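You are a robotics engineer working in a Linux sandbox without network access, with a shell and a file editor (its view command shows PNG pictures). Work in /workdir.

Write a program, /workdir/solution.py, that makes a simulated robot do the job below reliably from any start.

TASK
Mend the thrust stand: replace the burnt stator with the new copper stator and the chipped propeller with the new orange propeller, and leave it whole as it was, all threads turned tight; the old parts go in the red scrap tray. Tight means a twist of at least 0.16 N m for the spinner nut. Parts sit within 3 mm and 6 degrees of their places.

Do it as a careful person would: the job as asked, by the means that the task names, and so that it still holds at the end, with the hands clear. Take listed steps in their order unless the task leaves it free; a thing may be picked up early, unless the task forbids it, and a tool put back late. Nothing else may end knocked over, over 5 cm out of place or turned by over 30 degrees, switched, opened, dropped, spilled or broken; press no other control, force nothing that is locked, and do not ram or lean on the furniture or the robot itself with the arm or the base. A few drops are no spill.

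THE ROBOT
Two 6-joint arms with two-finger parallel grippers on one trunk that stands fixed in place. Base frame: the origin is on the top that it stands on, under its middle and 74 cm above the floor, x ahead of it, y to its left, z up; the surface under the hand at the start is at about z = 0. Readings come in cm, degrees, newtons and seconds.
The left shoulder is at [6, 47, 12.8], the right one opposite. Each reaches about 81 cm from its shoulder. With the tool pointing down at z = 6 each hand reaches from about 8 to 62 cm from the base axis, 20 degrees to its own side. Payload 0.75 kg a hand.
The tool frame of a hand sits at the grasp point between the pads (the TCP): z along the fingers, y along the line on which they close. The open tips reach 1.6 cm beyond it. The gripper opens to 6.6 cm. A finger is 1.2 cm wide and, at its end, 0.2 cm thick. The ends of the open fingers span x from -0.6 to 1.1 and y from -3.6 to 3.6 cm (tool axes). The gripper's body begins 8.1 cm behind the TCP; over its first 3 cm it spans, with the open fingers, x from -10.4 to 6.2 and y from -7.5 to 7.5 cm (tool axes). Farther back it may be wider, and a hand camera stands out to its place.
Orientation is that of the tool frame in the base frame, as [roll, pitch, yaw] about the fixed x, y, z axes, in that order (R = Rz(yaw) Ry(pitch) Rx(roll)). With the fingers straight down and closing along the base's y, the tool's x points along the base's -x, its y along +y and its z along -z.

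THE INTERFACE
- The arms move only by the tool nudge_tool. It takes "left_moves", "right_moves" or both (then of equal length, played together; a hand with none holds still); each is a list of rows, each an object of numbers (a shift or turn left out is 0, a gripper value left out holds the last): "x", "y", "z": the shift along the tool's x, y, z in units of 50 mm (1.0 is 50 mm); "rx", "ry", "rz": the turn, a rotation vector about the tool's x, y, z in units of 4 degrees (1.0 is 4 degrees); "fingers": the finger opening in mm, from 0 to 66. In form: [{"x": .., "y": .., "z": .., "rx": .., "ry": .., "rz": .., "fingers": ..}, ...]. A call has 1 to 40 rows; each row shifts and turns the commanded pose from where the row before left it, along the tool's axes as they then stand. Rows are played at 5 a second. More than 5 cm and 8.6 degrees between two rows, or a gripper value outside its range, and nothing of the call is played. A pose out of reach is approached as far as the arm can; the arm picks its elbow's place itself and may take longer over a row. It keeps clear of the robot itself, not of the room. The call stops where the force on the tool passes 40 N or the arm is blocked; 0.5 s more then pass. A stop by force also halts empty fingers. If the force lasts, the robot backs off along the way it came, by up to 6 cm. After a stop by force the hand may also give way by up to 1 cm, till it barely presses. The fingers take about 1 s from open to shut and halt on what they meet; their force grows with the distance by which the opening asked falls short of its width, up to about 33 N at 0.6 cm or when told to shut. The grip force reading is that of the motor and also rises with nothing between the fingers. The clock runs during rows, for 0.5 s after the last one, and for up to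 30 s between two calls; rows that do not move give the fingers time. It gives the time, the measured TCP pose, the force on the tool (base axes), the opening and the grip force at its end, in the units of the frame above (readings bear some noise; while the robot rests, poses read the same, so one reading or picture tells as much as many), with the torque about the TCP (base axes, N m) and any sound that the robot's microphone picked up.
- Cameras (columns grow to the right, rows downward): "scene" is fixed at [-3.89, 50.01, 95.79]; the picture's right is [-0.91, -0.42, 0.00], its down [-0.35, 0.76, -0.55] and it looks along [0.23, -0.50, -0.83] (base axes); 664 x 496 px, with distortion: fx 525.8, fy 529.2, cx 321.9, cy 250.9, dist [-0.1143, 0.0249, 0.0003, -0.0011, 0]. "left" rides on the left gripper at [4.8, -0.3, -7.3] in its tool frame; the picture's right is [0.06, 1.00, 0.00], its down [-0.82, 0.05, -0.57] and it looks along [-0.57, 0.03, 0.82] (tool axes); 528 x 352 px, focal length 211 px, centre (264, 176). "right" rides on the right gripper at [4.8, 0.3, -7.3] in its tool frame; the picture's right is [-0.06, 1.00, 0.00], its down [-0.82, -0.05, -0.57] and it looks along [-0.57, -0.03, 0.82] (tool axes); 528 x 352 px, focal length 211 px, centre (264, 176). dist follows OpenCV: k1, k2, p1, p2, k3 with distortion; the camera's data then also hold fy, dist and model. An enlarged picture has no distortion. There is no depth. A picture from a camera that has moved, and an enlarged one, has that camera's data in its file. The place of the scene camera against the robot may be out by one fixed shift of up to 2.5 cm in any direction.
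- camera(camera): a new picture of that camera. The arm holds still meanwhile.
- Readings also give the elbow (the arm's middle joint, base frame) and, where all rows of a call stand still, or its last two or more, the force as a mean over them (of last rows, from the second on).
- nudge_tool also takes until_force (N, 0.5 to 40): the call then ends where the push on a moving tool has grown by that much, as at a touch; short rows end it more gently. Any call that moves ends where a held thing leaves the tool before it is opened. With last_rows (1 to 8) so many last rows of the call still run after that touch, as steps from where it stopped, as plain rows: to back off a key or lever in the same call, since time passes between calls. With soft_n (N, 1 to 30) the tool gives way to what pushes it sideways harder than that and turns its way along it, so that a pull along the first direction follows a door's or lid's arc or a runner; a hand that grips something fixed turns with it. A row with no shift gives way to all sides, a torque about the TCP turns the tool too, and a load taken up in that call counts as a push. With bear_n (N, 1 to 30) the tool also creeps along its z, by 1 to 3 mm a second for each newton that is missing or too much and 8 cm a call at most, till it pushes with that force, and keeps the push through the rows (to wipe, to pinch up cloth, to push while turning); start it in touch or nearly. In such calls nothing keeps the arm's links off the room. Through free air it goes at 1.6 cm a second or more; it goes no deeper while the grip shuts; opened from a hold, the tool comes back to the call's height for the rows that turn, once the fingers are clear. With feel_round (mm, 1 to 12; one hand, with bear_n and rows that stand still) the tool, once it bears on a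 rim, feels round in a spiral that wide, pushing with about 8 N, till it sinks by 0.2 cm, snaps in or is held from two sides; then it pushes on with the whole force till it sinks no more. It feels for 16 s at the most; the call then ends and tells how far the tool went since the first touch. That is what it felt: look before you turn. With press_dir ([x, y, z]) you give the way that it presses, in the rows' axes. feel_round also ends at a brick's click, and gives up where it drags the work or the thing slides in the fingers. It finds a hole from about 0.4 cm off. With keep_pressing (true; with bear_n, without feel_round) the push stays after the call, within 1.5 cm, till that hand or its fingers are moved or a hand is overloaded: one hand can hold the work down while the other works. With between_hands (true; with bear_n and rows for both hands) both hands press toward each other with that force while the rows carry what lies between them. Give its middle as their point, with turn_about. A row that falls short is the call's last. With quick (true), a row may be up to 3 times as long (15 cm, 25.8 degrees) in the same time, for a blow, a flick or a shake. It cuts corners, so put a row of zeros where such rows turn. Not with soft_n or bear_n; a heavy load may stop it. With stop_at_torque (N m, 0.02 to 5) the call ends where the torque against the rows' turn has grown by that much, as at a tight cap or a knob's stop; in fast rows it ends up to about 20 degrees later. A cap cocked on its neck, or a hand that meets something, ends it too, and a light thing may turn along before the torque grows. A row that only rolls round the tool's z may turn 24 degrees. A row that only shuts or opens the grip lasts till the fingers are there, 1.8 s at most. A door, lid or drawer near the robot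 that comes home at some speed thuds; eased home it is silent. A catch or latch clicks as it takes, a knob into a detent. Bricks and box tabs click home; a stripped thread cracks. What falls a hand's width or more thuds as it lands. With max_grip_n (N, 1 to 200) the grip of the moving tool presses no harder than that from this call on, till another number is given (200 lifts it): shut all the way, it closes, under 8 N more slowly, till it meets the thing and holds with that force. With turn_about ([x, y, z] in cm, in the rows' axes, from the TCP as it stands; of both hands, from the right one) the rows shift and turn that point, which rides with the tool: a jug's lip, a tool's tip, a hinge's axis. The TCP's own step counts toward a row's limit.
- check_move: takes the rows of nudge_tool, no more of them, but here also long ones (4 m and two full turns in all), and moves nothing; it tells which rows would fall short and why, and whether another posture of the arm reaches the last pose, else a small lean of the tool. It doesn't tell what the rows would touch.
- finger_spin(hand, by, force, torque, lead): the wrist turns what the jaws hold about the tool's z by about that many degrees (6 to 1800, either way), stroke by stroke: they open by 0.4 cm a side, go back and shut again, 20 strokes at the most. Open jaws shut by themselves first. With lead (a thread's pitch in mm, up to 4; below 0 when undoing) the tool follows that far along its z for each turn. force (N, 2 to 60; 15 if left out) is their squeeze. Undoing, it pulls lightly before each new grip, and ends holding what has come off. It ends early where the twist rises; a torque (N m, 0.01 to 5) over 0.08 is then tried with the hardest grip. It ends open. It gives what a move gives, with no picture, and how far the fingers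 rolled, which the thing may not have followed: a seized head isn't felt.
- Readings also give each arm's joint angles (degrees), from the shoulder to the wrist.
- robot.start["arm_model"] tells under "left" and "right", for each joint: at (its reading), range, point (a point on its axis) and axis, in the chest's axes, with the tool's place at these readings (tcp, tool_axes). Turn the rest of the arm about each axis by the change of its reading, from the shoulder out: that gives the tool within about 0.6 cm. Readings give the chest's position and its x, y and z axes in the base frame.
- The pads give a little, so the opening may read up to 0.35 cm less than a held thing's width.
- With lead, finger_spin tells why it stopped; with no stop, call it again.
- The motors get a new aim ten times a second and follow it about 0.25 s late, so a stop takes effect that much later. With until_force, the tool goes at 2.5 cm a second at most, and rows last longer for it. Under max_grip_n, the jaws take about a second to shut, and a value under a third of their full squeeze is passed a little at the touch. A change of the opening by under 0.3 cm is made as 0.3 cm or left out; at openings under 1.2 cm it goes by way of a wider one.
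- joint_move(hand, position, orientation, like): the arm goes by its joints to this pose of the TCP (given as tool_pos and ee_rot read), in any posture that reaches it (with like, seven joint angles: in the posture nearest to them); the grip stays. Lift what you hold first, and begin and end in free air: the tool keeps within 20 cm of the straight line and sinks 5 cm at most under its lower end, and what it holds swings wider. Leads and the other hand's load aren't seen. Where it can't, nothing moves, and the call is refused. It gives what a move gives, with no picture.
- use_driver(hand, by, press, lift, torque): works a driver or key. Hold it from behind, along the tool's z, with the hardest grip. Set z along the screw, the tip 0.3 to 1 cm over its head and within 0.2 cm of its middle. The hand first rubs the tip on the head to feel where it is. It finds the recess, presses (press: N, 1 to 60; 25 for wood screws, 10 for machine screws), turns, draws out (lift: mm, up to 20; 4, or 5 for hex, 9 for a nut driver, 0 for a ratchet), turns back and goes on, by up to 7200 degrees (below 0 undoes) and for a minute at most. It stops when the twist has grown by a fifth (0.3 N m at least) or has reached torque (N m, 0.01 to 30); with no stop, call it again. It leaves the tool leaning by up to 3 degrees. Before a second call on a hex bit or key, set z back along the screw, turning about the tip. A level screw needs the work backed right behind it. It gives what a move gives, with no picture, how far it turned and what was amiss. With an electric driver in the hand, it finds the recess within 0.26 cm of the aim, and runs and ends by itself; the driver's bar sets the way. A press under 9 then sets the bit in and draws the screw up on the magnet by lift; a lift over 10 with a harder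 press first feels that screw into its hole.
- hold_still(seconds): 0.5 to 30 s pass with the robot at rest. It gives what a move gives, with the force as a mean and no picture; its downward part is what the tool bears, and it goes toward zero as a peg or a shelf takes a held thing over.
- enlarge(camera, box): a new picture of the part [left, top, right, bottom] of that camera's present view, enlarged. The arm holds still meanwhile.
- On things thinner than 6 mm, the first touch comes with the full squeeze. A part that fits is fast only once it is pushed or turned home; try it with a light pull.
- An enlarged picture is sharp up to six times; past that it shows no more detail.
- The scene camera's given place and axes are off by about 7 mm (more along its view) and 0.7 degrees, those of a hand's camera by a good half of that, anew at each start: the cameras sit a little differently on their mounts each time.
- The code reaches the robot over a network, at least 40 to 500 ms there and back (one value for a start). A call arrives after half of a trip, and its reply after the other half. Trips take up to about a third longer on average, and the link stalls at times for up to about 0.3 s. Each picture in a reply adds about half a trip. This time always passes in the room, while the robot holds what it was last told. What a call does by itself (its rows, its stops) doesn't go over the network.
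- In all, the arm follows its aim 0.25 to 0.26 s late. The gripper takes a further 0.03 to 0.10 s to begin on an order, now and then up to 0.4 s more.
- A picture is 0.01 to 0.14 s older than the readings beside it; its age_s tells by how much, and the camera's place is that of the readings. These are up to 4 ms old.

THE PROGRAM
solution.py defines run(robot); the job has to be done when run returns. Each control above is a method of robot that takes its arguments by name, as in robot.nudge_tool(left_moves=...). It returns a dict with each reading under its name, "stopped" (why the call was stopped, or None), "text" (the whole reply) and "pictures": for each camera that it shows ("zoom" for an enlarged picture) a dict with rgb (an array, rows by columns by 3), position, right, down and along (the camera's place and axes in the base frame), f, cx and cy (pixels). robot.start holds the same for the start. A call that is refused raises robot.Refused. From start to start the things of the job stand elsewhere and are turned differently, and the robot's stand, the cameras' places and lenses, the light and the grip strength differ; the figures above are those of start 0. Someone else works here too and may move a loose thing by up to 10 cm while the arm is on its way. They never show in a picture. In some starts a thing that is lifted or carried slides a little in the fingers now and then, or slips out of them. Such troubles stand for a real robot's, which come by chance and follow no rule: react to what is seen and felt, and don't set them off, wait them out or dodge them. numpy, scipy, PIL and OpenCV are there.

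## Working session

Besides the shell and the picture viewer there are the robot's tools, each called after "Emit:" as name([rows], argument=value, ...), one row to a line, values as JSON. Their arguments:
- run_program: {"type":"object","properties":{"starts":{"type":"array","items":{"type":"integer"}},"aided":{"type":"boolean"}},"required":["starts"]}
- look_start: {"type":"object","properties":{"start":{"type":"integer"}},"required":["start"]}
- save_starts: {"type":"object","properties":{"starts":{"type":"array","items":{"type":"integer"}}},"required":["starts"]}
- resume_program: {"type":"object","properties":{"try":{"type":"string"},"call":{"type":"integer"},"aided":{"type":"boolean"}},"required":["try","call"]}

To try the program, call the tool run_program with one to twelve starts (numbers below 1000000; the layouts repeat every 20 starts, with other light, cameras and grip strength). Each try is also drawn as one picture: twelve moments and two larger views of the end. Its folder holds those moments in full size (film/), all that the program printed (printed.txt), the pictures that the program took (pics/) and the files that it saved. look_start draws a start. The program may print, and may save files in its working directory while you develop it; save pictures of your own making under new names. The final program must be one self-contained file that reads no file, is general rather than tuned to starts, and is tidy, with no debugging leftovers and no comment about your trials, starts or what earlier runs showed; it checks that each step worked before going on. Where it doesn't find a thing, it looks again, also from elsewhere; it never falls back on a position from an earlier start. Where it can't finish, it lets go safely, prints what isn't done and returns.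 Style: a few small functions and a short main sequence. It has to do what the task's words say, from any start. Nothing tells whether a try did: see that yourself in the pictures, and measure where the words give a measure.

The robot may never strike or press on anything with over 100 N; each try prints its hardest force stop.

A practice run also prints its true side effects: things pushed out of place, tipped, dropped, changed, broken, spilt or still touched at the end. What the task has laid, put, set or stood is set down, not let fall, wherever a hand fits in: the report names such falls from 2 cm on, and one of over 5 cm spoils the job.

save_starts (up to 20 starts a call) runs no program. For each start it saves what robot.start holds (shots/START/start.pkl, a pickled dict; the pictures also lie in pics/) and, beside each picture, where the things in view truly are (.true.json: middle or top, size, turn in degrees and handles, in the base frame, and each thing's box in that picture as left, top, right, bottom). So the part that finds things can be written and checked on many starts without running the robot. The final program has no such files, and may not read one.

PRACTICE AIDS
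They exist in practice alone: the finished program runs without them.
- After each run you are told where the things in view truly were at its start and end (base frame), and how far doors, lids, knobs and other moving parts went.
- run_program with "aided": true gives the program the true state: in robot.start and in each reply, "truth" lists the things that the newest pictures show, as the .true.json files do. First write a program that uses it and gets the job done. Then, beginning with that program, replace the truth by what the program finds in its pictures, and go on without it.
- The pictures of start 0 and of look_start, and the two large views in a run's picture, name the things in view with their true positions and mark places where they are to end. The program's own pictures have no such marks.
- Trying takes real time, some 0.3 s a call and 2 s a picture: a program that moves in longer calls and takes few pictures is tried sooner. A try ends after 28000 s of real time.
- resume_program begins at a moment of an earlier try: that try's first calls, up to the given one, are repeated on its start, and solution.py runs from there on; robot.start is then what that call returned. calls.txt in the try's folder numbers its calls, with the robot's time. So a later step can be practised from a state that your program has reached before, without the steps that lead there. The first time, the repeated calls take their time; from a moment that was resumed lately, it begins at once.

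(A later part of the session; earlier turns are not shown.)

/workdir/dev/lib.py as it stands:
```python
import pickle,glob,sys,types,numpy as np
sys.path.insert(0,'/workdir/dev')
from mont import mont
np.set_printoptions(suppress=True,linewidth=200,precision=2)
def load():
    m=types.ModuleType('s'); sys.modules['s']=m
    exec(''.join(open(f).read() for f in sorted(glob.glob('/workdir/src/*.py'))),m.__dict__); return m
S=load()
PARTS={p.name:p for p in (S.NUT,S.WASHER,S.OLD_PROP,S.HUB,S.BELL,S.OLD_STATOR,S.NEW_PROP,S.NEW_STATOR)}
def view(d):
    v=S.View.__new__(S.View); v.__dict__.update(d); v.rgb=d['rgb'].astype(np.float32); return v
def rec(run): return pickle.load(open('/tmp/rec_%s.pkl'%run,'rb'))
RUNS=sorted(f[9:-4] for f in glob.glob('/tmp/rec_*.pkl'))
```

```bash
cd /workdir && cat src/c_bench.py
```

```text
# ---------------------------------------------------------------- the bench

CELL = 0.5
GRID = np.dstack(np.meshgrid(np.arange(-30, 72, CELL), np.arange(-72, 72, CELL), indexing="ij"))
SCAN_LINES = (25, 18, 31)  # how far to its own side each hand passes over the table
LEANS, SIDEWAYS = (0, 10, -10, 20, -20, 30, -30, 40), (65, -65, 80, -80, 90, -90)  # of the fingers on a part
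VIEWPOINTS = [(0, 0, 28), (60, 20, 24), (120, 0, 22), (0, 30, 24),  # turn, lean and distance of the looks at the plate
              (-60, 20, 24), (-120, 0, 22), (0, -12, 22), (0, 0, 20)]


def open_table(view):
    return patches(view.table, max(4000, view.table.sum() / 5))


def mosaic(views, z, mask=open_table):
    """The cells of the map, taken to lie at height z, that fall in a mask of any view."""
    cells = np.dstack([GRID, np.full(GRID.shape[:2], z)])
    return np.any([view.shows(mask(view), cells) for view in views], axis=0)


def depth_in(mask):
    return CELL * cv2.distanceTransform(mask.astype(np.uint8), cv2.DIST_L2, 5)


def hull_of(mask):
    return cv2.fillConvexPoly(np.zeros(mask.shape, np.uint8), cv2.convexHull(cv2.findNonZero(mask.astype(np.uint8))), 1)


def covered(pose, half, cells=GRID):
    """The cells of the map under a rectangle."""
    return (abs((cells - pose[:2, 3]) @ pose[:2, :2]) < half[:2]).all(-1)


def matches(views, colour, z, half, taken=False, within=True):
    """Yields (score, pose) for discs or rectangles full of a colour and with bare ground round them, best first."""
    coloured = mosaic(views, z, lambda view: colour(view.rgb) & ~morph(view.table, cv2.MORPH_DILATE, 3))
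    tray_or_plate = lambda rgb: morph((red(rgb) | blue(rgb)) & ~colour(rgb), cv2.MORPH_OPEN, 5)
    ground = mosaic(views, z, lambda view: view.table | tray_or_plate(view.rgb))
    votes = np.where(ground | taken, -1.0, coloured)
    disc, cells, scores = half[0] == half[1], GRID[:81, :81] - GRID[40, 40], []
    yaws = [0] if disc else range(-90, 90, 2)
    for yaw in yaws:
        shape = lambda half: norm(cells, axis=-1) < half[0] if disc else covered(turned(yaw), half, cells)
        core, wide = shape(half + 0.1), shape(half + 2.2)
        scores.append(cv2.filter2D(votes, -1, core / core.sum() - 0.5 * (wide ^ core) / (wide ^ core).sum()))
    best, turn = np.max(scores, axis=0) * within, np.argmax(scores, axis=0)
    while best.max() > 0.4:
        cell = np.unravel_index(best.argmax(), best.shape)
        pose = frame((*GRID[cell], 0), (0, 0, yaws[turn[cell]]))
        yield best[cell], pose
        best[covered(pose, half + 2)] = 0


def best_match(groups, colour, half):
    """The pose of the plate or the tray in the group of views that shows it best, or None."""
    found = [next(matches(views, colour, half[2], half), (0, None)) for views in groups]
    score, pose = max(found, key=lambda match: match[0])
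    return pose if score > 0.6 else None


def clearance(T, gap, balls):
    """How far the hand at a pose stays from obstacles, which are given as balls (x, y, z, radius)."""
    x, y, z = carry(inv(T), balls[:, :3]).T
    up, wide = TIP[2] - z, np.clip(TIP[2] - z, 0, 9)
    fingers = [x - 0.8 - 0.25 * wide, -0.2 - 0.37 * wide - x, abs(y) - gap / 2 - 0.2 - 0.44 * wide, -up]
    body = [x - 7, -10.4 - x, abs(y) - 7.5, 7.5 - up]
    return (norm(np.maximum([fingers, body], 0), axis=1).min(0) - balls[:, 3]).min()


class Bench:
    """What is known of the table and of the things on it, and the arm that is at work."""

    def __init__(self, robot):
        self.arms = [Arm(robot, "left"), Arm(robot, "right")]
        self.arm = self.stand = self.tray = None
        self.blocked = self.tall = None  # the cells of the map under things, and those under or behind tall ones
        self.places = {}
        self.tried = Counter()  # how often each grasp has been chosen in the present step
        self.seen = {}  # the stand's pose as each arm has last seen it from close by

    def use(self, arm):
        for other in self.arms:
            if other is not arm:
                other.park()
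        self.arm = arm
        return arm

    def nearest(self, pose):
        return min(self.arms, key=lambda arm: norm(arm.shoulder - pose[:3, 3]))

    def seat(self, part):
        return self.stand @ frame((0, 0, part.seat), (0, 0, 90 if part.blade else 0))

    def on_shaft(self, pose):
        return apart(pose, self.stand) < 1.0 and pose[2, 3] > 6 and upright(pose)

    def as_seen(self, pose):
        """A pose on the stand, shifted by what the arm at work has seen of the shaft."""
        return self.seen[self.arm] @ inv(self.stand) @ pose

    # the first look round

    def scan(self, arm, side):
        """Views of an arm's half of the table, from high up."""
        views = []
        for x, lean in ((41, 0), (30, 0), (19, 0), (8, 0), (-3, 0), (-3, -20)):
            arm.travel(arm.gate(tool_at((x, side * arm.sign, 30), 0, lean)))
            if arm.fingers_seen < 0.93 and not arm.plate_views:
                arm.find_fingers()
            views.append(arm.look())
        arm.park()
        return views

    def calibrate(self, arm, loose):
        """Looks at the stand's plate from all round, to learn the arm's errors; begins anew if too few views fit."""
        stand, corners = self.stand, PLATE * list(product((-1, 1), repeat=3))
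        for aside, enough in ((0, 6), (25, 6), (-25, 5)):
            self.stand, arm.error, arm.plate_views = stand, np.zeros(15), []
            for turn, lean, distance in VIEWPOINTS:
                yaw = heading(stand[:3, 3] - arm.shoulder) + aside + turn
                with suppress(Stuck):
                    arm.travel(arm.gate(tool_at(self.stand[:3, 3], yaw, lean) @ frame((0, 0, -distance))))
                view = arm.look(carry(self.stand, corners), 1.5 if arm.plate_views else 6)
                seen = None if arm.plate_views else best_match([[view]], blue, PLATE)
                self.stand = arm.calibrate(view, self.stand if seen is None else seen, self.stand, loose)
            if len(arm.plate_views) >= enough:
                return
        raise Failed("the %s hand does not see the stand well enough" % arm.side)

    def explore(self):
        """Finds the stand, the tray and the new parts, and maps what else is in the way."""
        for side in SCAN_LINES:
            scans = {arm: self.scan(arm, side) for arm in self.arms}
            self.stand, self.tray = best_match(scans.values(), blue, PLATE), best_match(scans.values(), red, TRAY)
            if self.stand is not None and self.tray is not None:
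                break
        else:
            raise Failed("the stand or the tray is not to be seen")
        first, views = self.nearest(self.stand), sum(scans.values(), [])
        for arm in sorted(self.arms, key=lambda arm: arm is not first):
            self.calibrate(self.use(arm), arm is first)
            self.seen[arm] = self.stand
            for view in scans[arm]:
                view.pose = arm.camera_at(view.q)
        self.find_tray(views)
        self.draw_map(views)
        self.places = {part: self.seat(part) for part in (NUT, WASHER, OLD_PROP, HUB, BELL, OLD_STATOR)}
        for part in (NEW_PROP, NEW_STATOR):
            self.find(part, views)
            self.blocked &= ~covered(self.places[part], part.half + 1.5)

    def find_tray(self, views):
        tray = best_match([views], red, TRAY)
        self.tray = self.tray if tray is None else tray

    def low(self):
        return covered(self.stand, PLATE + 2) | covered(self.tray, TRAY + 2)

    def draw_map(self, views):
        """Notes where the table is not free. All that is wide counts as tall, but for the plate and the tray."""
        self.blocked = morph(~mosaic(views, 0), cv2.MORPH_OPEN, 3)
        self.tall = depth_in((depth_in(self.blocked) < 5) | self.low()) < 6.5
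        for arm in self.arms:
            arm.edge = np.percentile(arm.sign * GRID[~self.blocked][:, 1], 99.5)
            arm.tall = GRID[::2, ::2][(self.tall & (norm(GRID - arm.shoulder[:2], axis=-1) > 22))[::2, ::2]]

    # looking for a part

    def taken(self, but):
        """The cells of the map under all parts but one."""
        return np.any([covered(pose, part.half + 0.5) for part, pose in self.places.items() if part is not but], axis=0)

    def sightings(self, part, views, near=None):
        """Poses at which the views show something like a part that is no other thing, likeliest first."""
        taken = self.taken(part) | (covered(self.tray, TRAY + 0.5) & (part.colour is red))
        within = (depth_in(self.tall) < 3) & (depth_in(hull_of(~self.blocked)) > 4)
        found = islice(matches(views, part.colour, part.height / 2, part.half, taken, within), 12)
        far = lambda pose: near is not None and apart(pose, near) > 12
        return [pose for _, pose in sorted(found, key=lambda match: 0.3 * far(match[1]) - match[0])]

    def inspect(self, part, pose, span, depth=0.7, tilt=0.0, least=0.35):
        """Where a close look finds a part near a pose, or None."""
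        view = self.arm.look_at(part, pose, span + 0.5)
        if not upright(pose) and unit(carry(inv(pose), view.pose[:3, 3]))[2] < 0.3:  # its top is out of sight
            return None
        pose = view.recognise(part, pose, span, depth, tilt if upright(pose) else 4.0, least)
        if pose is not None and upright(pose) and part.marks and not (part.blade and self.arm.part):
            view = self.arm.look(part.spine(pose), 2) if part.blade else view
            pose = pose @ turned(view.twist(part, pose))
        return pose

    def across(self, part, pose):
        """The turn of the camera that lays a part's blades across the picture."""
        return (heading(pose[:3, 0]) - heading(pose[:3, 3] - self.arm.shoulder)) % 180 - 90 if part.blade else 0

    def overlook(self, point, turn, height=CRUISE):
        """Takes the camera over a point as far as it can, facing outward but for a turn, and leaning back if near."""
        arm = self.arm
        tips = point[0], arm.sign * min(arm.sign * point[1], arm.edge - 12), height
        gates = [arm.gate(tool_at(tips, heading(point - arm.shoulder) + turn, lean)) for lean in (0, -10, -20, -30)]
        gate = min(gates, key=lambda gate: max(2, carry(inv(gate), point)[0]))
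        high = arm.gate(gate, height=OVER)
        arm.fingers(6.6)
        with suppress(Stuck):
            arm.travel(high if arm.brushes([high, gate]) else gate)

    def confirm(self, part, guess):
        """Looks from above whether a part is near a guess or has just left it, and if so notes its place."""
        arm = self.use(self.nearest(guess))
        for _ in range(2):
            self.overlook(guess[:3, 3], self.across(part, guess))
            for pose in self.close_looks(part, guess):
                if pose is not None and not self.taken(part)[norm(GRID - pose[:2, 3], axis=-1) < CELL].all():
                    self.places[part] = pose
                    return True
            last, guess = guess, next(iter(self.sightings(part, [arm.look()], guess)), guess)
            if not 1 < apart(last, guess) < 12:
                break
        return False

    def confirm_on_shaft(self, part):
        """Looks whether a part sits on the shaft, at its seat or on a ledge, and if so notes its place."""
        for z in (part.seat, *part.ledges):
            place = raised(self.seat(part), z - part.seat)
            pose = self.inspect(part, self.as_seen(place), 0.5, 0.5, least=0.25)
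            if pose is not None and (abs(pose - self.as_seen(place))[:3, 3] < [0.3, 0.3, 0.6]).all():
                self.places[part] = place @ turned(heading(pose[:3, 0]) - heading(place[:3, 0]))
                return True
        return False

    def confirm_hanging(self):
        """Looks by the outline of its cap whether the bell hangs askew on the shaft, and if so notes its place."""
        point = carry(self.as_seen(self.stand), (0, 0, SHAFT_TOP - 5))
        view = self.arm.look([point + [0, 0, 3]], 5)
        pose, misfit = view.fit_hull(BELL, patches(green(view.rgb), 1000), BELL_CAP, point, 1.5, (20, 80))
        if misfit < 50:
            self.places[BELL] = pose
        return misfit < 50

    def tumbled(self, part, guess):
        """Where its silhouette shows a part near a guess, whichever way up, or None.

        Of two flat ends the upper one counts as the top, and so does the bell's open end unless it is turned down."""
        view = self.arm.look_at(part, guess, 3.5)
        ground = raised(guess, PLATE[2] * covered(self.stand, PLATE, guess[:2, 3]))[:3, 3]
        tilts = (87, 93) if part.domed else (-5, 185)
        pose, misfit = view.fit_hull(part, silhouette(view.rgb, part.flanks), part.hull, ground, 0.1, tilts)
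        self._misfit = misfit
        if misfit > (150 if part is BELL else 230):
            return None
        return pose if part.domed or pose[2, 2] > 0.5 * (part is BELL) else part.flipped(pose)

    def close_looks(self, part, guess):
        """Yields where one look after another finds a part near a guess, or None."""
        if part is BELL:
            yield self.inspect(BELL, guess, 3.0, tilt=4.0, least=0.45)
            yield self.tumbled(BELL, guess)
        yield self.inspect(part, guess, 1.6)
        yield self.inspect(part, guess, 3.0)
        if part.flanks and part is not BELL:
            yield self.tumbled(part, guess)

    def find(self, part, views):
        """Finds a part in these views, or else in new ones of the whole table."""
        for side in (*SCAN_LINES, None):
            if any(self.confirm(part, guess) for guess in self.sightings(part, views, self.places.get(part))[:5]):
                return
            if side:
                views = sum((self.scan(self.use(arm), side) for arm in self.arms), [])
                self.blocked &= ~mosaic(views, 0)
        raise Failed("the %s is not to be found" % part.name)

    def search_shaft(self, part):
        """Looks from three sides whether a part is on the shaft, and if so notes its place."""
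        self.use(self.nearest(self.stand))
        for turn in (0, 40, -40):
            self.overlook(self.seat(part)[:3, 3], self.across(part, self.seat(part)) + turn)
            if self.confirm_on_shaft(part) or (part is BELL and self.confirm_hanging()):
                return True
        return False

    def find_again(self, part):
        """Finds a part that has left its place, looking first where the hand is."""
        tips, views = carry(self.arm.pose(), TIP), []
        last = frame(tips * [1, 1, 0])
        at_shaft = apart(last, self.stand) < 6
        self.arm.fingers(part.width + 1.6)
        self.arm.move(raised(self.arm.pose(), max(0, (SHAFT_TOP + 2 if at_shaft else 5) - tips[2])), 1.0)
        if at_shaft and self.search_shaft(part):
            return
        self.places[part] = last
        inward = (self.arm.shoulder - tips) * [1, 1, 0]
        for back, turn in ((np.clip(norm(inward) - 15, 0, 14), 0), (0, 45), (0, -45)):
            self.overlook(last[:3, 3] + back * unit(inward), turn, OVER - 2)
            views.append(self.arm.look())
        self.find(part, views)

    def sight_shaft(self, top=None):
        """Notes where the arm at work sees the shaft and the part on top of the stack; tells whether it does."""
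        rims = SHAFT_RIMS + [(r, z + self.places[top][2, 3], arc) for r, z, arc in top.rims] if top else SHAFT_RIMS
        view = self.arm.look(carry(self.stand, rim_outline(rims, np.ones(3))[0]), 1.0)
        stand, score = view.locate(lambda eye: rim_outline(rims, eye), self.stand, 0.6, 0)
        sure = score > (0.25 if top else 0.45)
        if sure:
            self.seen[self.arm] = stand
        return sure

    # choosing places and grasps

    def free_spot(self, part):
        """A place on the table for a part: roomy, near the stand and well within reach."""
        taken = self.blocked | covered(self.stand, PLATE + [0, 1.5, 0]) | covered(self.tray, TRAY) | self.taken(part)
        cost = np.maximum(0, 7 + part.blade - depth_in(~taken)) ** 2 + 0.1 * norm(GRID - self.stand[:2, 3], axis=-1)
        cost += np.maximum(0, 17 - norm(GRID[:, :, None] - POLE[:12, :2], axis=-1).min(-1))
        cost += 0.5 * np.maximum(0, 12 - depth_in(~self.tall))
        carrier = self.arm if self.arm.part else self.nearest(self.places[part])
        for arm, farthest in ((self.nearest(self.stand), 49), (carrier, 54)):
            distance = norm(GRID - arm.shoulder[:2], axis=-1)
            cost += abs(distance - np.clip(distance, 25, farthest))
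        return frame((*GRID[np.unravel_index(cost.argmin(), cost.shape)], 0))

    def tray_spot(self, part):
        side = 1 if self.tray[:3, 0] @ (self.stand - self.tray)[:3, 3] > 0 else -1
        return self.tray @ frame(((3 if part.blade else -2.5) * side, 0, TRAY_FLOOR), (0, 0, 90))

    def still_free(self, spot):
        """Looks from above whether something has been moved onto a spot, or the tray away from under it."""
        view = self.arm.look()
        if spot[2, 3] > 0:
            gone = mosaic([view], TRAY[2]) & covered(self.tray, TRAY - 1.5)
            if gone.any():
                self.find_tray([view])
            return not gone.any()
        clear_of_fingers = np.arange(len(view.rgb))[:, None] < len(view.rgb) / 4
        taken = mosaic([view], 0, lambda view: ~view.table & clear_of_fingers) & covered(spot, np.array([4, 4]))
        taken = morph(taken, cv2.MORPH_OPEN, 3)
        self.blocked |= taken
        return not taken.any()

    def obstacles(self, but):
        """All that a hand must keep clear of but one part, as balls (x, y, z, radius)."""
        heights = np.where(self.low(), 3, np.minimum(1 + np.where(self.tall, 8, 3) * depth_in(self.blocked), 30))
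        tops = np.dstack([GRID, heights, 0 * heights])[::2, ::2][self.blocked[::2, ::2]]
        balls = [tops, np.c_[POLE, np.full(len(POLE), 2.3)]]
        for part, pose in self.places.items():
            spine = part.spine(pose) - [0, 0, part.width / 4]
            if part is not but and self.on_shaft(pose) and self.on_shaft(self.places[but]):
                spine = spine[norm(spine[:, :2] - pose[:2, 3], axis=1) > 1.5] - [0, 0, 1]
            if part is not but:
                balls.append(np.c_[spine, np.full(len(spine), part.width / 2 + 0.2)])
        return np.vstack(balls)

    def strain(self, arm, part, pose, grasp, balls):
        """How awkward a grasp on a part is at a pose: joints near their ends, things or the arm's foot close by."""
        T, out = pose @ grasp, unit((pose[:3, 3] - arm.shoulder) * [1, 1, 0])
        off_shaft = out * (part is not NUT) + [0, 0, SHAFT_TOP + 0.8 - pose[2, 3]]
        above = frame(off_shaft if self.on_shaft(pose) else (0, 0, part.height + 2))
        joints = [arm.reach(T), arm.reach(above @ T)]
        if any(q is None for q in joints) or carry(T, BODY)[:, 2].min() < 1:
            return np.inf
        cramped = max(0, 15 - np.minimum(joints - LOW, HIGH - joints).min())
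        tight = max(0, 2.5 - clearance(T, part.width + 1.6, balls))
        inward = max(0, 19.5 - 4 * max(0, -T[:3, 0] @ out) ** 4 - norm((carry(T, (0, 0, -7.5)) - arm.shoulder)[:2]))
        return 0.15 * cramped + tight ** 2 + inward ** 2 + 100 * T[2, 1] ** 2 + 0.01 * norm(pose[:3, 3] - arm.shoulder)

    def best_turn(self, arm, part, goal, grasp, balls):
        """The least strain at a goal, and the goal turned for that as far as the part's looks allow."""
        step = 360 // part.fold if part.blade or (part.fold and self.on_shaft(goal)) else 30
        goals = [goal @ turned(turn) for turn in range(0, 360, step)]
        strains = [self.strain(arm, part, pose, grasp, balls) + 0.2 * (pose is not goals[0]) for pose in goals]
        return min(strains), goals[np.argmin(strains)]

    def plan(self, part, goal, arms):
        """The best arm and grasp (in the part's frame) to take a part to a goal; None if there is none."""
        balls, least, best = self.obstacles(part), np.inf, None
        yaws = (0, 180, 30, 210, -30, 150) if part.blade else range(0, 360, 30)
        leans = SIDEWAYS if goal[2, 2] < 0.5 else LEANS[:1] if part.domed else LEANS
        for yaw, lean, arm in product(yaws, leans, arms):
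            tips = (0, 0, part.grip + 0.54 * np.sin(np.radians(abs(lean))))
            grasp = tool_at(tips, yaw, lean) @ frame((0.15 * part.domed, 0, part.width / 6 * (lean in SIDEWAYS)))
            cost = 0.08 * abs(lean) + 0.15 * max(0, lean - 20) + 0.5 * self.tried[lean, arm, yaw] ** 2
            cost += 0.6 * part.blade * (yaw % 180 != 0) + self.strain(arm, part, self.places[part], grasp, balls)
            if cost < least:
                cost += self.best_turn(arm, part, goal, grasp, balls)[0]
            if cost < least:
                least, best, chosen = cost, (arm, grasp), (lean, arm, yaw)
        self.tried.update([chosen] if best else [])
        return best
```

```bash
cd /workdir && cat src/d_job.py; cat dev/lay.py; cat dev/mk.sh
```

```text
# ---------------------------------------------------------------- the job

STROKE = 150  # the wrist turns the nut between this angle and its opposite
TWIST = 0.2  # N m at which it stops tightening; the stop comes a little later, so the nut ends tighter
MEETING = (38, 0, 42)  # where one hand passes a part to the other
TRIES = [(0, 0, 0)] * 2 + [(0.13 * np.cos(a), 0.13 * np.sin(a), 0) for a in np.radians([0, 120, 240, 60, 180, 300])]


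class Job(Bench):
    """The handling of the parts."""

    tight_at = np.inf  # the height at which the nut was seen when it was tight

    # taking a part

    def approach(self, part, grasp):
        """Brings the open fingers round a part, looking on the way whether it is still there."""
        arm, pose = self.arm, self.places[part]
        arm.fingers(part.width + 1.6)
        if self.on_shaft(pose):
            arm.travel(raised(pose @ grasp, SHAFT_TOP + 0.3 - pose[2, 3]))
            self.sight_shaft(part)
            pose = self.as_seen(pose)
        else:
            for height, span in ((part.height + 1.5, 1.2), (0.6, 0.5)):
                arm.travel(raised(pose @ grasp, height))
                seen = self.inspect(part, pose, span, least=0.38 - 0.03 * sum(self.tried.values()))
                if seen is None and upright(pose):
                    raise Lost("the %s has been moved" % part.name)
                pose = pose if seen is None else seen
        arm.settle(pose @ grasp)
        if arm.reply[arm.side + "_force"][2] > 9:  # the fingertips bear on something
            arm.dip(0.1)
        arm.held = inv(arm.pose()) @ pose

    def check_hold(self):
        """Looks how the part sits in the fingers; tells whether it could be made out."""
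        for span in (0.7, 1.4):
            pose = self.inspect(self.arm.part, self.arm.load(), span, 0.9, 1.5)
            if pose is not None:
                self.arm.held = inv(self.arm.pose()) @ pose
                return True
        return False

    def lift(self):
        """Lifts the held part off the shaft or the table, and draws it out if it reaches under the arm's shoulder."""
        arm, pose = self.arm, self.arm.load()
        height = SHAFT_TOP + 0.8 - pose[2, 3] if self.on_shaft(pose) else 2.0
        arm.move(raised(arm.pose(), height), 0.5, free=False)
        nearest = min((arm.part.spine(pose) - arm.shoulder) * [1, 1, 0], key=norm)
        if norm(nearest) < SHOULDER:
            arm.move(frame(SHOULDER * unit(nearest) - nearest + [0, 0, 1.5]) @ arm.pose(), 1.0)
        self.check_hold()

    def pick(self, part, spot):
        """Takes a part in a way that suits the spot where it is to go; tells whether there is such a way."""
        if part is NUT and self.on_shaft(self.places[NUT]):
            self.unscrew()
        else:
            arms = [self.nearest(self.stand)] if part is NUT and spot == self.seat else self.arms
            plan = self.plan(part, spot(part), arms)
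            if plan is None:
                return False
            self.use(plan[0])
            self.approach(part, plan[1])
            self.arm.shut_on(part)
        self.lift()
        return True

    # putting it down

    def turned_goal(self, goal):
        arm = self.arm
        return self.best_turn(arm, arm.part, goal, inv(arm.held), self.obstacles(arm.part))[1]

    def let_go(self, pose):
        arm, part = self.arm, self.arm.part
        arm.fingers(part.width + 1.6)
        self.places[part] = pose
        arm.move(raised(arm.pose(), SHAFT_TOP + 0.3 - pose[2, 3] if self.on_shaft(pose) else part.height + 1.5), 1.0)

    def set_down(self, spot):
        """Sets the held part down on the table or in the tray, and checks that it lies there."""
        arm, part = self.arm, self.arm.part
        for _ in range(3):
            goal = self.turned_goal(spot(part))
            arm.travel(arm.gate(goal @ inv(arm.held) @ frame((-3, 0, 0))))
            if self.still_free(goal):
                break
        else:
            goal = self.turned_goal(spot(part))
        arm.travel(raised(goal, 4) @ inv(arm.held))
        self.check_hold()
        arm.settle(raised(goal, 0.05) @ inv(arm.held), 0.2, 0.5)
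        self.let_go(goal)
        pose = self.inspect(part, goal, 1.2)
        if pose is None:
            raise Lost("the %s does not lie where it was put" % part.name)
        self.places[part] = frame(pose[:3, 3] - goal[:3, 3]) @ goal
        return True

    def overturned(self, part):
        """Looks whether a part, just found, lies on its side, or is the bell and shows its rim in place of its cap."""
        pose = self.places[part]
        if part is not BELL:
            return pose[2, 2] < 0.5
        cap = self.arm.look_at(BELL, pose, 0.5).circles(green, pose, [2.4], BELL.height).mean()
        return pose[2, 3] < 5 and cap < 0.3

    def stand_up(self):
        """Sets the part that is held sideways on the rim of its foot, so that it tips upright when it is let go."""
        arm, part, grasp = self.arm, self.arm.part, inv(self.arm.held)
        tilt = np.degrees(np.arccos(-grasp[2, 2])) - 35
        grasp = part.resting((0, 0, 0.1), 0, tilt) @ turned(-heading(grasp[:3, 2])) @ grasp
        goal = self.best_turn(arm, part, self.free_spot(part), grasp, self.obstacles(part))[1]
        arm.travel(raised(goal @ grasp, 4))
        arm.settle(goal @ grasp, 0.2, 0.5)
        self.let_go(goal)

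    def turn_over(self):
        """Passes the overturned bell through the air to the other hand, which takes it by its cap."""
        giver, taker = sorted(self.arms, key=lambda arm: arm is not self.arm)
        slant = np.degrees(np.arccos(-giver.held[2, 2])) / 2  # at which both hands point down
        meeting = frame(MEETING - slant * np.array([0.27, 0, 0.17]), (-(90 + slant) * giver.sign, 0, 0))
        giver.travel(giver.easiest([meeting @ turned(turn) @ inv(giver.held) for turn in range(0, 360, 30)]))
        pose = BELL.flipped(giver.load())
        across = heading(inv(pose)[:3, :3] @ giver.pose()[:3, 1])
        grasp = inv(pose) @ taker.easiest([pose @ tool_at((0, 0, BELL.grip), across + turn) for turn in (0, 180)])
        self.arm = taker
        taker.fingers(6.6)
        for back, span in ((8, 2.5), (3, 1.2), (1, 0.6)):
            taker.travel(pose @ raised(grasp, back))
            seen = self.inspect(BELL, pose, span)
            pose = pose if seen is None else seen
        taker.move(pose @ grasp, 0.3)
        taker.held = inv(taker.pose()) @ pose
        taker.shut_on(BELL)
        giver.fingers(6.6)
        giver.move(giver.pose() @ frame((0, 0, -5)), 1.0)

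    def set_right(self, part):
        if not self.pick(part, self.places.get):
            raise Failed("the %s has tumbled to where it cannot be taken" % part.name)
        if part is BELL:
            self.turn_over()
        else:
            self.stand_up()

    # putting it on the shaft

    def over_shaft(self, goal):
        """Measures the held part against the shaft's tip and brings it right over that."""
        arm, high = self.arm, raised(goal, SHAFT_TOP + 0.8 - goal[2, 3])
        T = high @ inv(arm.held)
        inward = T[:3, 1] * np.sign(T[:3, 1] @ (arm.shoulder - T[:3, 3]))
        aside = inward * (arm.part.width / 2 + 0.9) - unit(T[:3, 0] * [1, 1, 0])
        for share in (1.0, 1.3, 1.6):
            with suppress(Stuck):
                arm.travel(frame(share * aside) @ high @ inv(arm.held))
            if self.check_hold() and self.sight_shaft():
                break
        arm.move(self.as_seen(high) @ inv(arm.held), 0.7)

    def enter(self, goal, z, offset):
        """Lowers the held part onto an end that it meets with its foot at z; tells whether it has gone over that."""
        arm, goal = self.arm, frame(offset) @ self.as_seen(goal)
        arm.settle(raised(goal, z + 0.35 - goal[2, 3]) @ inv(arm.held), 0.25, 0.06)
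        arm.dip(z - 1.2 - arm.load()[2, 3], free=False)
        return arm.load()[2, 3] < z - 0.6

    def run_down(self, goal):
        """Takes the held part over the shaft's tip and ledges and down to its seat; tells whether it has got there."""
        arm, part = self.arm, self.arm.part
        for z in (SHAFT_TOP - part.hollow, *part.ledges):
            if not any(self.enter(goal, z, offset) for offset in TRIES):
                return False
        for height, step in ((0.4, 0.4), (-0.2, 0.1)):
            if not arm.move(raised(self.as_seen(goal), height) @ inv(arm.held), step, free=False):
                break
        return (arm.load() - self.as_seen(goal))[2, 3] < 0.9

    def slide_on(self, spot):
        """Slides the held part down the shaft to its seat; tells whether it sits there, and turned as it should."""
        part = self.arm.part
        for _ in range(3):
            goal = self.turned_goal(spot(part))
            self.over_shaft(goal)
            if self.run_down(goal):
                break
            self.lift()
        else:
            return not self.set_down(self.free_spot)
        self.let_go(goal)
        if not self.confirm_on_shaft(part):
            self.find_again(part)
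        miss, period = inv(goal) @ self.places[part], 360 / (part.fold or 360)
        twist = (heading(miss[:3, 0]) + period / 2) % period - period / 2
        return abs(miss[2, 3]) < 0.1 and abs(twist) < 2.5 + sum(self.tried.values())

    # the nut

    def nut_grasp(self, pose, angle):
        """The tool's pose for the nut at a pose, with the wrist at an angle."""
        yaw = heading(pose[:3, 3] - self.arm.shoulder) - angle
        return tool_at(pose[:3, 3] + [0, 0, NUT.grip], yaw) @ frame((0.15, 0, 0))

    def grip_nut(self, guess, angle):
        """Takes a new grip on the nut on its thread, with the wrist at an angle; returns the nut's pose as seen."""
        arm = self.arm
        arm.fingers(NUT.width + 1.4)
        arm.roll(angle)
        pose = self.inspect(NUT, guess, 0.6, 0.6)
        pose = guess if pose is None else pose
        arm.settle(self.nut_grasp(pose, angle), 0.25, 0.1)
        arm.held = inv(arm.pose()) @ pose
        arm.shut_on(NUT)
        return pose

    def comes_off(self):
        """Tries the nut with a light pull."""
        start = self.arm.pose()
        self.arm.dip(1.2, free=False)
        if (self.arm.pose() - start)[2, 3] > 0.2:
            return True
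        self.arm.move(start, 0.5, free=False)
        return False

    def unscrew(self):
        """Turns the nut back, stroke by stroke, till it is free in the fingers."""
        arm, pose = self.use(self.nearest(self.stand)), self.places[NUT]
        arm.fingers(NUT.width + 1.4)
        arm.travel(raised(self.nut_grasp(pose, STROKE), NUT.height + 0.6))
        arm.move(raised(self.nut_grasp(pose, STROKE), 0.6), 1.0)
        for stroke in range(16):
            pose = self.grip_nut(pose, STROKE)
            self.tight_at = min(self.tight_at, pose[2, 3])
            arm.roll(-STROKE, 20 if stroke else 12)
            if max(pose[2, 3] - self.tight_at, stroke * PITCH * STROKE / 180) > 0.5 and self.comes_off():
                return
        raise Failed("the spinner nut does not come off")

    def start_thread(self, spot):
        """Sets the held nut on the shaft and turns it till its thread holds; tells whether it does."""
        arm, top = self.arm, raised(spot(NUT), THREAD_TOP - NUT.seat)
        for offset in TRIES[1:5]:
            goal = top @ turned(heading((self.nut_grasp(top, -STROKE) @ arm.held)[:3, 0]) - heading(top[:3, 0]))
            self.over_shaft(goal)
            self.enter(goal, SHAFT_TOP, offset)
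            arm.roll(STROKE, 12, stop_at_torque=TWIST)
            if not self.comes_off():
                self.places[NUT] = top
                return True
        return not self.set_down(self.free_spot)

    def screw_on(self, spot):
        """Runs the held nut down till the twist stops two strokes running; tells whether it is at its old height."""
        if not self.start_thread(spot):
            return False
        arm, pose, stops = self.arm, self.as_seen(self.places[NUT]), 0
        for _ in range(20):
            pose = self.grip_nut(pose, -STROKE)
            left = pose[2, 3] - self.tight_at
            angle, pace = (30, 4) if stops else (195, 5) if left < 0.2 else (2 * STROKE, 20)
            arm.roll(angle - STROKE, pace, stop_at_torque=TWIST)
            stops = stops + 1 if "torque" in (arm.reply["stopped"] or "") else 0
            if stops == 2:
                arm.fingers(NUT.width + 1.4)
                arm.move(raised(arm.pose(), NUT.height + 0.6), 1.0)
                return left < 0.25
        raise Failed("the spinner nut does not get tight")

    # whole steps

    def bring(self, part, spot, put):
        """Takes a part to its spot and puts it there, and does so anew if something goes wrong or it sits badly."""
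        self.tried.clear()
        lost = False
        for _ in range(10):
            try:
                self.unload()
                if lost:
                    self.find_again(part)
                    if self.overturned(part):
                        self.set_right(part)
                        continue
                lost = False
                if self.pick(part, spot):
                    if put(spot):
                        return
                elif spot != self.free_spot:
                    self.put_aside(part)
            except (Lost, Stuck) as trouble:
                print("Trying again:", trouble)
                lost = lost or isinstance(trouble, Lost)
        raise Failed("the %s cannot be brought to its place" % part.name)

    def put_aside(self, part):
        self.bring(part, self.free_spot, self.set_down)

    def scrap(self, part):
        self.bring(part, self.tray_spot, self.set_down)

    def mount(self, part):
        self.bring(part, self.seat, self.screw_on if part is NUT else self.slide_on)

    def unload(self):
        """Lets go safely of whatever is held."""
        for arm in self.arms:
            if arm.part and self.on_shaft(self.use(arm).load()) and arm.load()[2, 3] < SHAFT_TOP - arm.part.hollow:
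                self.let_go(arm.load())
            elif arm.part:
                self.set_down(self.free_spot if arm.held[2, 2] < -0.5 else self.places.get)

    def withdraw(self):
        with suppress(Lost):
            self.unload()
        for arm in self.arms:
            arm.park()


STEPS = [("put_aside", NUT), ("put_aside", WASHER), ("scrap", OLD_PROP),
         ("put_aside", HUB), ("put_aside", BELL), ("scrap", OLD_STATOR),
         ("mount", NEW_STATOR), ("mount", BELL), ("mount", HUB),
         ("mount", NEW_PROP), ("mount", WASHER), ("mount", NUT)]


def run(robot):
    job, steps = Job(robot), list(STEPS)
    try:
        job.explore()
        while steps:
            getattr(job, steps[0][0])(steps[0][1])
            steps.pop(0)
        print("The thrust stand is mended.")
    except (Failed, robot.Refused) as trouble:
        print("Stopped:", trouble)
        print("Not done:", "; ".join("%s the %s" % (action.replace("_", " "), part.name) for action, part in steps))
    try:
        job.withdraw()
    except (Failed, robot.Refused) as trouble:
        print("The hands could not be taken away:", trouble)


# ---- dev: lay small parts on their side ----
_trace(Job, 'set_right', True); _trace(Job, 'stand_up', True)
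def _true(part):
    t = LOG.truth.get(part.name); return t and '%s yaw %s tilt %s' % (t['centre'], t.get('yaw'), t.get('tilt'))
_trace(Bench, 'tumbled', extra=lambda s, r, p, g: 'misfit %.0f mid %s truth %s' % (getattr(s, '_misfit', -1), None if r is None else carry(r, (0, 0, p.height / 2)), _true(p)))
def _lay(self, part):
    rng = np.random.default_rng(int(abs(self.arm.error.sum() * 1e6)) + len(LOG.log))
    balls, pose, best = self.obstacles(part), self.places[part], []
    L = 40 if part is WASHER else 33
    for arm in self.arms:
        for yaw in range(0, 360, 30):
            grasp = tool_at((0, 0, part.grip + 0.54 * np.sin(np.radians(L))), yaw, -L)
            a = self.strain(arm, part, pose, grasp, balls)
            for yaw2 in range(0, 360, 15):
                goal = part.resting(pose[:3, 3] + [0, 0, 0.05], yaw2, -(L + 48)) @ turned(-yaw)
                best.append((a + self.strain(arm, part, goal, grasp, balls) + 6 * rng.random(), arm, grasp, goal))
    cost, arm, grasp, goal = min(best, key=lambda b: b[0]); say('lay', part.name, cost)
    if cost > 60: return
    self.tried.clear(); self.use(arm); self.approach(part, grasp); arm.shut_on(part); self.lift()
    arm.travel(raised(goal, 4) @ inv(arm.held)); arm.settle(goal @ inv(arm.held), 0.2, 0.5); self.let_go(goal)
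    self.places[part] = pose
def _case(self, part, then):
    try:
        _lay(self, part); pick = self.pick
        def _pick(*a):
            self.pick = pick; raise Lost('emulated')
        self.pick = _pick; n = len(LOG.log)
        then(self, part); print('CASE', part.name, 'ok in', len(LOG.log) - n, 'calls from', n)
    except Failed as e:
        print('CASE', part.name, 'FAILED', e); self.unload()
_aside, _scrap, _mount = Job.put_aside, Job.scrap, Job.mount
def _aside2(self, part):
    _aside(self, part)
    if part in (NUT, WASHER, HUB) and part not in _DONE: _DONE.append(part); _case(self, part, _aside)
def _scrap2(self, part):
    if part is not OLD_STATOR: return _scrap(self, part)
    _aside(self, part); _case(self, part, _scrap)
def _mount2(self, part):
    _case(self, part, _mount); raise Failed('end of test')
_DONE = []; Job.put_aside, Job.scrap, Job.mount = _aside2, _scrap2, _mount2
#!/bin/bash
cd /workdir; dev/build.sh src/a_base.py src/b_arm.py src/c_bench.py src/d_job.py dev/debug.py "$@"; python3 -c "import runpy; runpy.run_path('solution.py')"
```

```bash
cd /workdir && cat dev/o.sh; for r in runs/051_start*; do echo "== $r"; grep -n -E "CASE|Trying again|Stopped|FAILED" $r/out.txt | cut -c1-140 | awk '{k=$0; sub(/^[0-9]+:/,"",k); if (k==p) c++; else {if (c) print "   x" c+1; c=0; print}; p=k}'; done
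```

```text
#!/bin/bash
# o.sh RUN FROM TO [width]
awk -v a=$2 -v b=$3 '$1>=a && $1<=b' /workdir/runs/$1/out.txt | sed 's/  */ /g; s/\[ /[/g; s/ t0.0>/>/g' | cut -c1-${4:-170}
== runs/051_start220
== runs/051_start221
== runs/051_start222
== runs/051_start223
== runs/051_start224
== runs/051_start225
== runs/051_start226
== runs/051_start227
== runs/051_start229
== runs/051_start232
== runs/051_start233
== runs/051_start237
```

```bash
cd /workdir && cat dev/debug.py; cat dev/replay.py; cat dev/t_side.py; cat dev/mont.py
```

```text
# ---- dev debug ----
import time as _t, functools as _f
OUT = open('out.txt', 'w')
_depth = [0]; _ARMS = {}
def say(*a): print('%4d %s' % (len(LOG.log) - 1, '  ' * _depth[0]), *a, file=OUT, flush=True)
def _foot(part):
    t = LOG.truth.get(part.name)
    return None if t is None else np.array(t['centre']) - [0, 0, part.height / 2]
def _tr(part):
    t = LOG.truth.get(part.name)
    return '-' if t is None else '%s yaw %s tilt %s' % (_foot(part), t.get('yaw'), t.get('tilt'))
def _fmt(x):
    if isinstance(x, Part): return x.name
    if isinstance(x, Arm): return x.side
    if isinstance(x, View): return 'view'
    if isinstance(x, np.ndarray) and x.shape == (4, 4):
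        z = x[:3, 2]; s = 1 if z[2] > 0 else -1
        return '<%s %.1f t%.1f>' % (x[:3, 3], heading(s * x[:3, 0]), np.degrees(np.arccos(min(1, abs(z[2])))))
    if isinstance(x, (tuple, list)): return '(%s)' % ', '.join(map(_fmt, x)) if len(x) < 5 else '[%d]' % len(x)
    if isinstance(x, float): return '%.3f' % x
    if callable(x): return getattr(x, '__name__', 'f')
    return str(x)
def _trace(cls, name, before=False, extra=None):
    if not hasattr(cls, name): return
    fn = getattr(cls, name)
    @_f.wraps(fn)
    def w(self, *a, **k):
        if before: say('>', name, *map(_fmt, a), 't=%s' % LOG.log[-1][2].get('time_s', '')); _depth[0] += 1
        try: r = fn(self, *a, **k)
        except Exception as e:
            say('!', name, repr(e)); raise
        finally: _depth[0] -= before
        if not before or r is not None: say(name, *([] if before else map(_fmt, a)), '->', _fmt(r), extra(self, r, *a) if extra else '')
        return r
    setattr(cls, name, w)
for _nm in ('explore', 'unscrew', 'put_aside', 'scrap', 'mount', 'screw_on', 'set_down', 'slide_on', 'find', 'find_again', 'start_thread', 'withdraw'): _trace(Job, _nm, True)
_state = lambda arm: 'at %s gap %.2f F %s M %s' % (_fmt(arm.pose() @ frame(TIP)), arm.gap, arm.reply[arm.side + '_force'], arm.reply[arm.side + '_moment'][2])
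_trace(Bench, 'inspect', extra=lambda s, r, part, *a: 'score %.2f truth %s' % (_last[0], _tr(part)))
_trace(Bench, 'sight_shaft', extra=lambda s, r, *a: 'score %.2f d %s' % (_last[0], (s.seen[s.arm] - s.stand)[:3, 3]))
_trace(Bench, 'find_tray', extra=lambda s, r, *a: '%s truth %s %s' % (_fmt(s.tray), LOG.truth.get('red scrap tray', {}).get('centre'), LOG.truth.get('red scrap tray', {}).get('yaw')))
for _nm in ('plan', 'sightings', 'free_spot', 'still_free', 'confirm_on_shaft'): _trace(Bench, _nm)
_trace(Bench, 'calibrate', extra=lambda s, r, arm, *a: '%s views %d err %s' % (_fmt(s.stand), len(arm.plate_views), arm.error))
_trace(Job, 'enter', extra=lambda s, r, goal, z, o: 'depth %s F %s' % ((s.arm.load() - s.as_seen(raised(goal, z - goal[2, 3])))[:3, 3], s.arm.reply[s.arm.side + '_force'][2]))
_trace(Job, 'comes_off', extra=lambda s, r: _state(s.arm))
_trace(Arm, 'find_fingers', extra=lambda s, r: '%.2f %s' % (s.fingers_seen, (inv(s.mount) @ s.lens)[:3, 3])); _trace(Job, 'run_down', extra=lambda s, r, g: '%s' % (s.arm.load() - s.as_seen(g))[:3, 3]); _trace(Arm, 'shut_on', extra=lambda s, r, p: _state(s)); _trace(Arm, 'roll', extra=lambda s, r, *a: 'q6 %.1f %s' % (s.q[5], _state(s)))
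_trace(Arm, 'settle', extra=lambda s, r, T, *a: 'miss %s tilt %.1f F %s' % ((s.pose() @ frame(TIP) - T @ frame(TIP))[:3, 3], angle_between(s.pose(), T), s.reply[s.side + '_force']))
_last = [0]; _locate = View.locate
def _loc(self, *a, **k):
    r = _locate(self, *a, **k); _last[0] = r[1]; return r
View.locate = _loc
"""replay(run, upto) -> (globals, job): replays a run's own solution.py on its log; job.allviews lists the views"""
import pickle,os,sys,io,contextlib,numpy as np
class Stop(BaseException): pass
def replay(run,upto=10**9,patch=None):
    d='/workdir/runs/'+run; log=pickle.load(open(d+'/log.pkl','rb')); os.makedirs('/tmp/rp',exist_ok=True); cwd=os.getcwd(); os.chdir('/tmp/rp')
    import types; m=types.ModuleType('x'); sys.modules['x']=m; g=m.__dict__; exec(open(d+'/solution.py').read(),g)
    class R:
        Refused=RuntimeError
        def __getattr__(s,n): raise Stop()
    L=g['_Log'](R(),log[:upto+1]); g['LOG']=L; V={}; look=g['Arm'].look; J=[]
    def look2(s,*a,**k):
        v=look(s,*a,**k); v.side=s.side; v.truth=dict(L.truth); v.lens=s.lens; V[len(L.log)-1]=v; return v
    g['Arm'].look=look2; init=g['Job'].__init__
    def init2(s,*a): J.append(s); init(s,*a)
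    g['Job'].__init__=init2
    if patch: patch(g)
    with contextlib.redirect_stdout(io.StringIO()):
        try: g['_run'](L)
        except (Exception,Stop) as e: pass
    os.chdir(cwd); J[0].allviews=V; return g,J[0]
"""t_side.py RUN...: silhouette fits on all overlook zooms of a find"""
import sys; sys.path.insert(0,'/workdir/dev')
from lib import *
from replay import replay
import re,cv2,os
from multiprocessing import Pool
def cases(run):
    f='/tmp/side_%s.pkl'%run
    if os.path.exists(f): return pickle.load(open(f,'rb'))
    g,J=replay(run); out=[]
    for l in open('/workdir/runs/%s/out.txt'%run):
        m=re.match(r' *(\d+) +(?:inspect (.*?) <\[([^\]]*)\].*> (?:1.600|3.000) -> None|tumbled (.*?) <\[([^\]]*)\])',l)
        if m and int(m[1]) in J.allviews and (m[4] or 'lay' not in open('/workdir/runs/%s/solution.py'%run).read()[-6000:]):
            k=int(m[1]); v=J.allviews[k]; name=m[2] or m[4]; guess=np.array((m[3] or m[5]).split(),float)
            log=g['LOG'].log; out.append((run,k,name,guess,log[k][2]['pictures']['zoom'],S.balance(np.float32(log[0][2]['pictures'][v.side]['rgb'])),v.pose,v.truth.get(name),J.stand))
    pickle.dump(out,open(f,'wb')); return out
def fit(c):
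    run,k,name,guess,pic,gains,pose,t,stand=c; part=PARTS[name]; v=S.View(pic,gains,None,pose)
    m=S.silhouette(v.rgb,part.flanks); guess=guess+[0,0,0.7*S.covered(stand,S.PLATE,guess[:2])]
    P,cost=v.fit_hull(part,m,part.hull,guess,0.1,(87,93) if part.domed else (-5,185))
    im=np.clip(v.rgb,0,255).astype(np.uint8); im[m^(cv2.erode(m.astype(np.uint8),np.ones((3,3)))>0)]=(255,255,0)
    there=np.linalg.norm(np.array(t['centre'])[:2]-guess[:2])<5.5; txt=''
    if P is not None:
        for u in v.project(S.carry(P,S.rim_outline(part.hull,np.ones(3))[0])): cv2.circle(im,(int(u[0]),int(u[1])),2,(0,255,255),-1)
        txt='%s tilt %.0f dir %.0f'%(S.carry(P,(0,0,part.height/2))-t['centre'],np.degrees(np.arccos(np.clip(P[2,2],-1,1))),S.heading(P[:3,2]))
    return there,cost,'%s %d %s %.0f'%(run[-3:],k,name.split()[-1],cost),txt+' | tilt %s yaw %s'%(t['tilt'],t['yaw']),im
if __name__=='__main__':
    with Pool(8) as p:
        C=sum(p.map(cases,sys.argv[1:]),[]); C=[c for c in C if PARTS[c[2]].flanks]; R=p.map(fit,C)
    T=sorted([r for r in R if r[0]],key=lambda r:-r[1]); F=sorted([r for r in R if not r[0]],key=lambda r:r[1])
    for r in T[:40]: print('TRUE ',r[2],r[3])
    print('false:',len(F),[round(r[1]) for r in F[:20]])
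    show=T[:16]+F[:8]; mont([r[4] for r in show],'/tmp/m.png',6,[r[2] for r in show],0.55)
import sys,pickle,numpy as np
from PIL import Image, ImageDraw
def mont(ims,out='/tmp/m.png',cols=3,labels=None,scale=1.0,rot=False):
    ims=[Image.fromarray(np.ascontiguousarray(i[::-1,::-1] if rot else i)) if isinstance(i,np.ndarray) else i for i in ims]
    w,h=int(max(i.width for i in ims)*scale),int(max(i.height for i in ims)*scale)
    M=Image.new('RGB',(w*min(cols,len(ims)),h*((len(ims)+cols-1)//cols)))
    for n,i in enumerate(ims):
        i=i.resize((int(i.width*scale),int(i.height*scale)),Image.LANCZOS) if scale!=1 else i.copy()
        if labels: ImageDraw.Draw(i).text((4,4),str(labels[n]),fill=(255,255,0))
        M.paste(i,((n%cols)*w,(n//cols)*h))
    M.save(out)
def pics(path):
    L=pickle.load(open(path,'rb'))
    return [(i,c,p,e[2]) for i,e in enumerate(L) for c,p in e[2].get('pictures',{}).items()]
```

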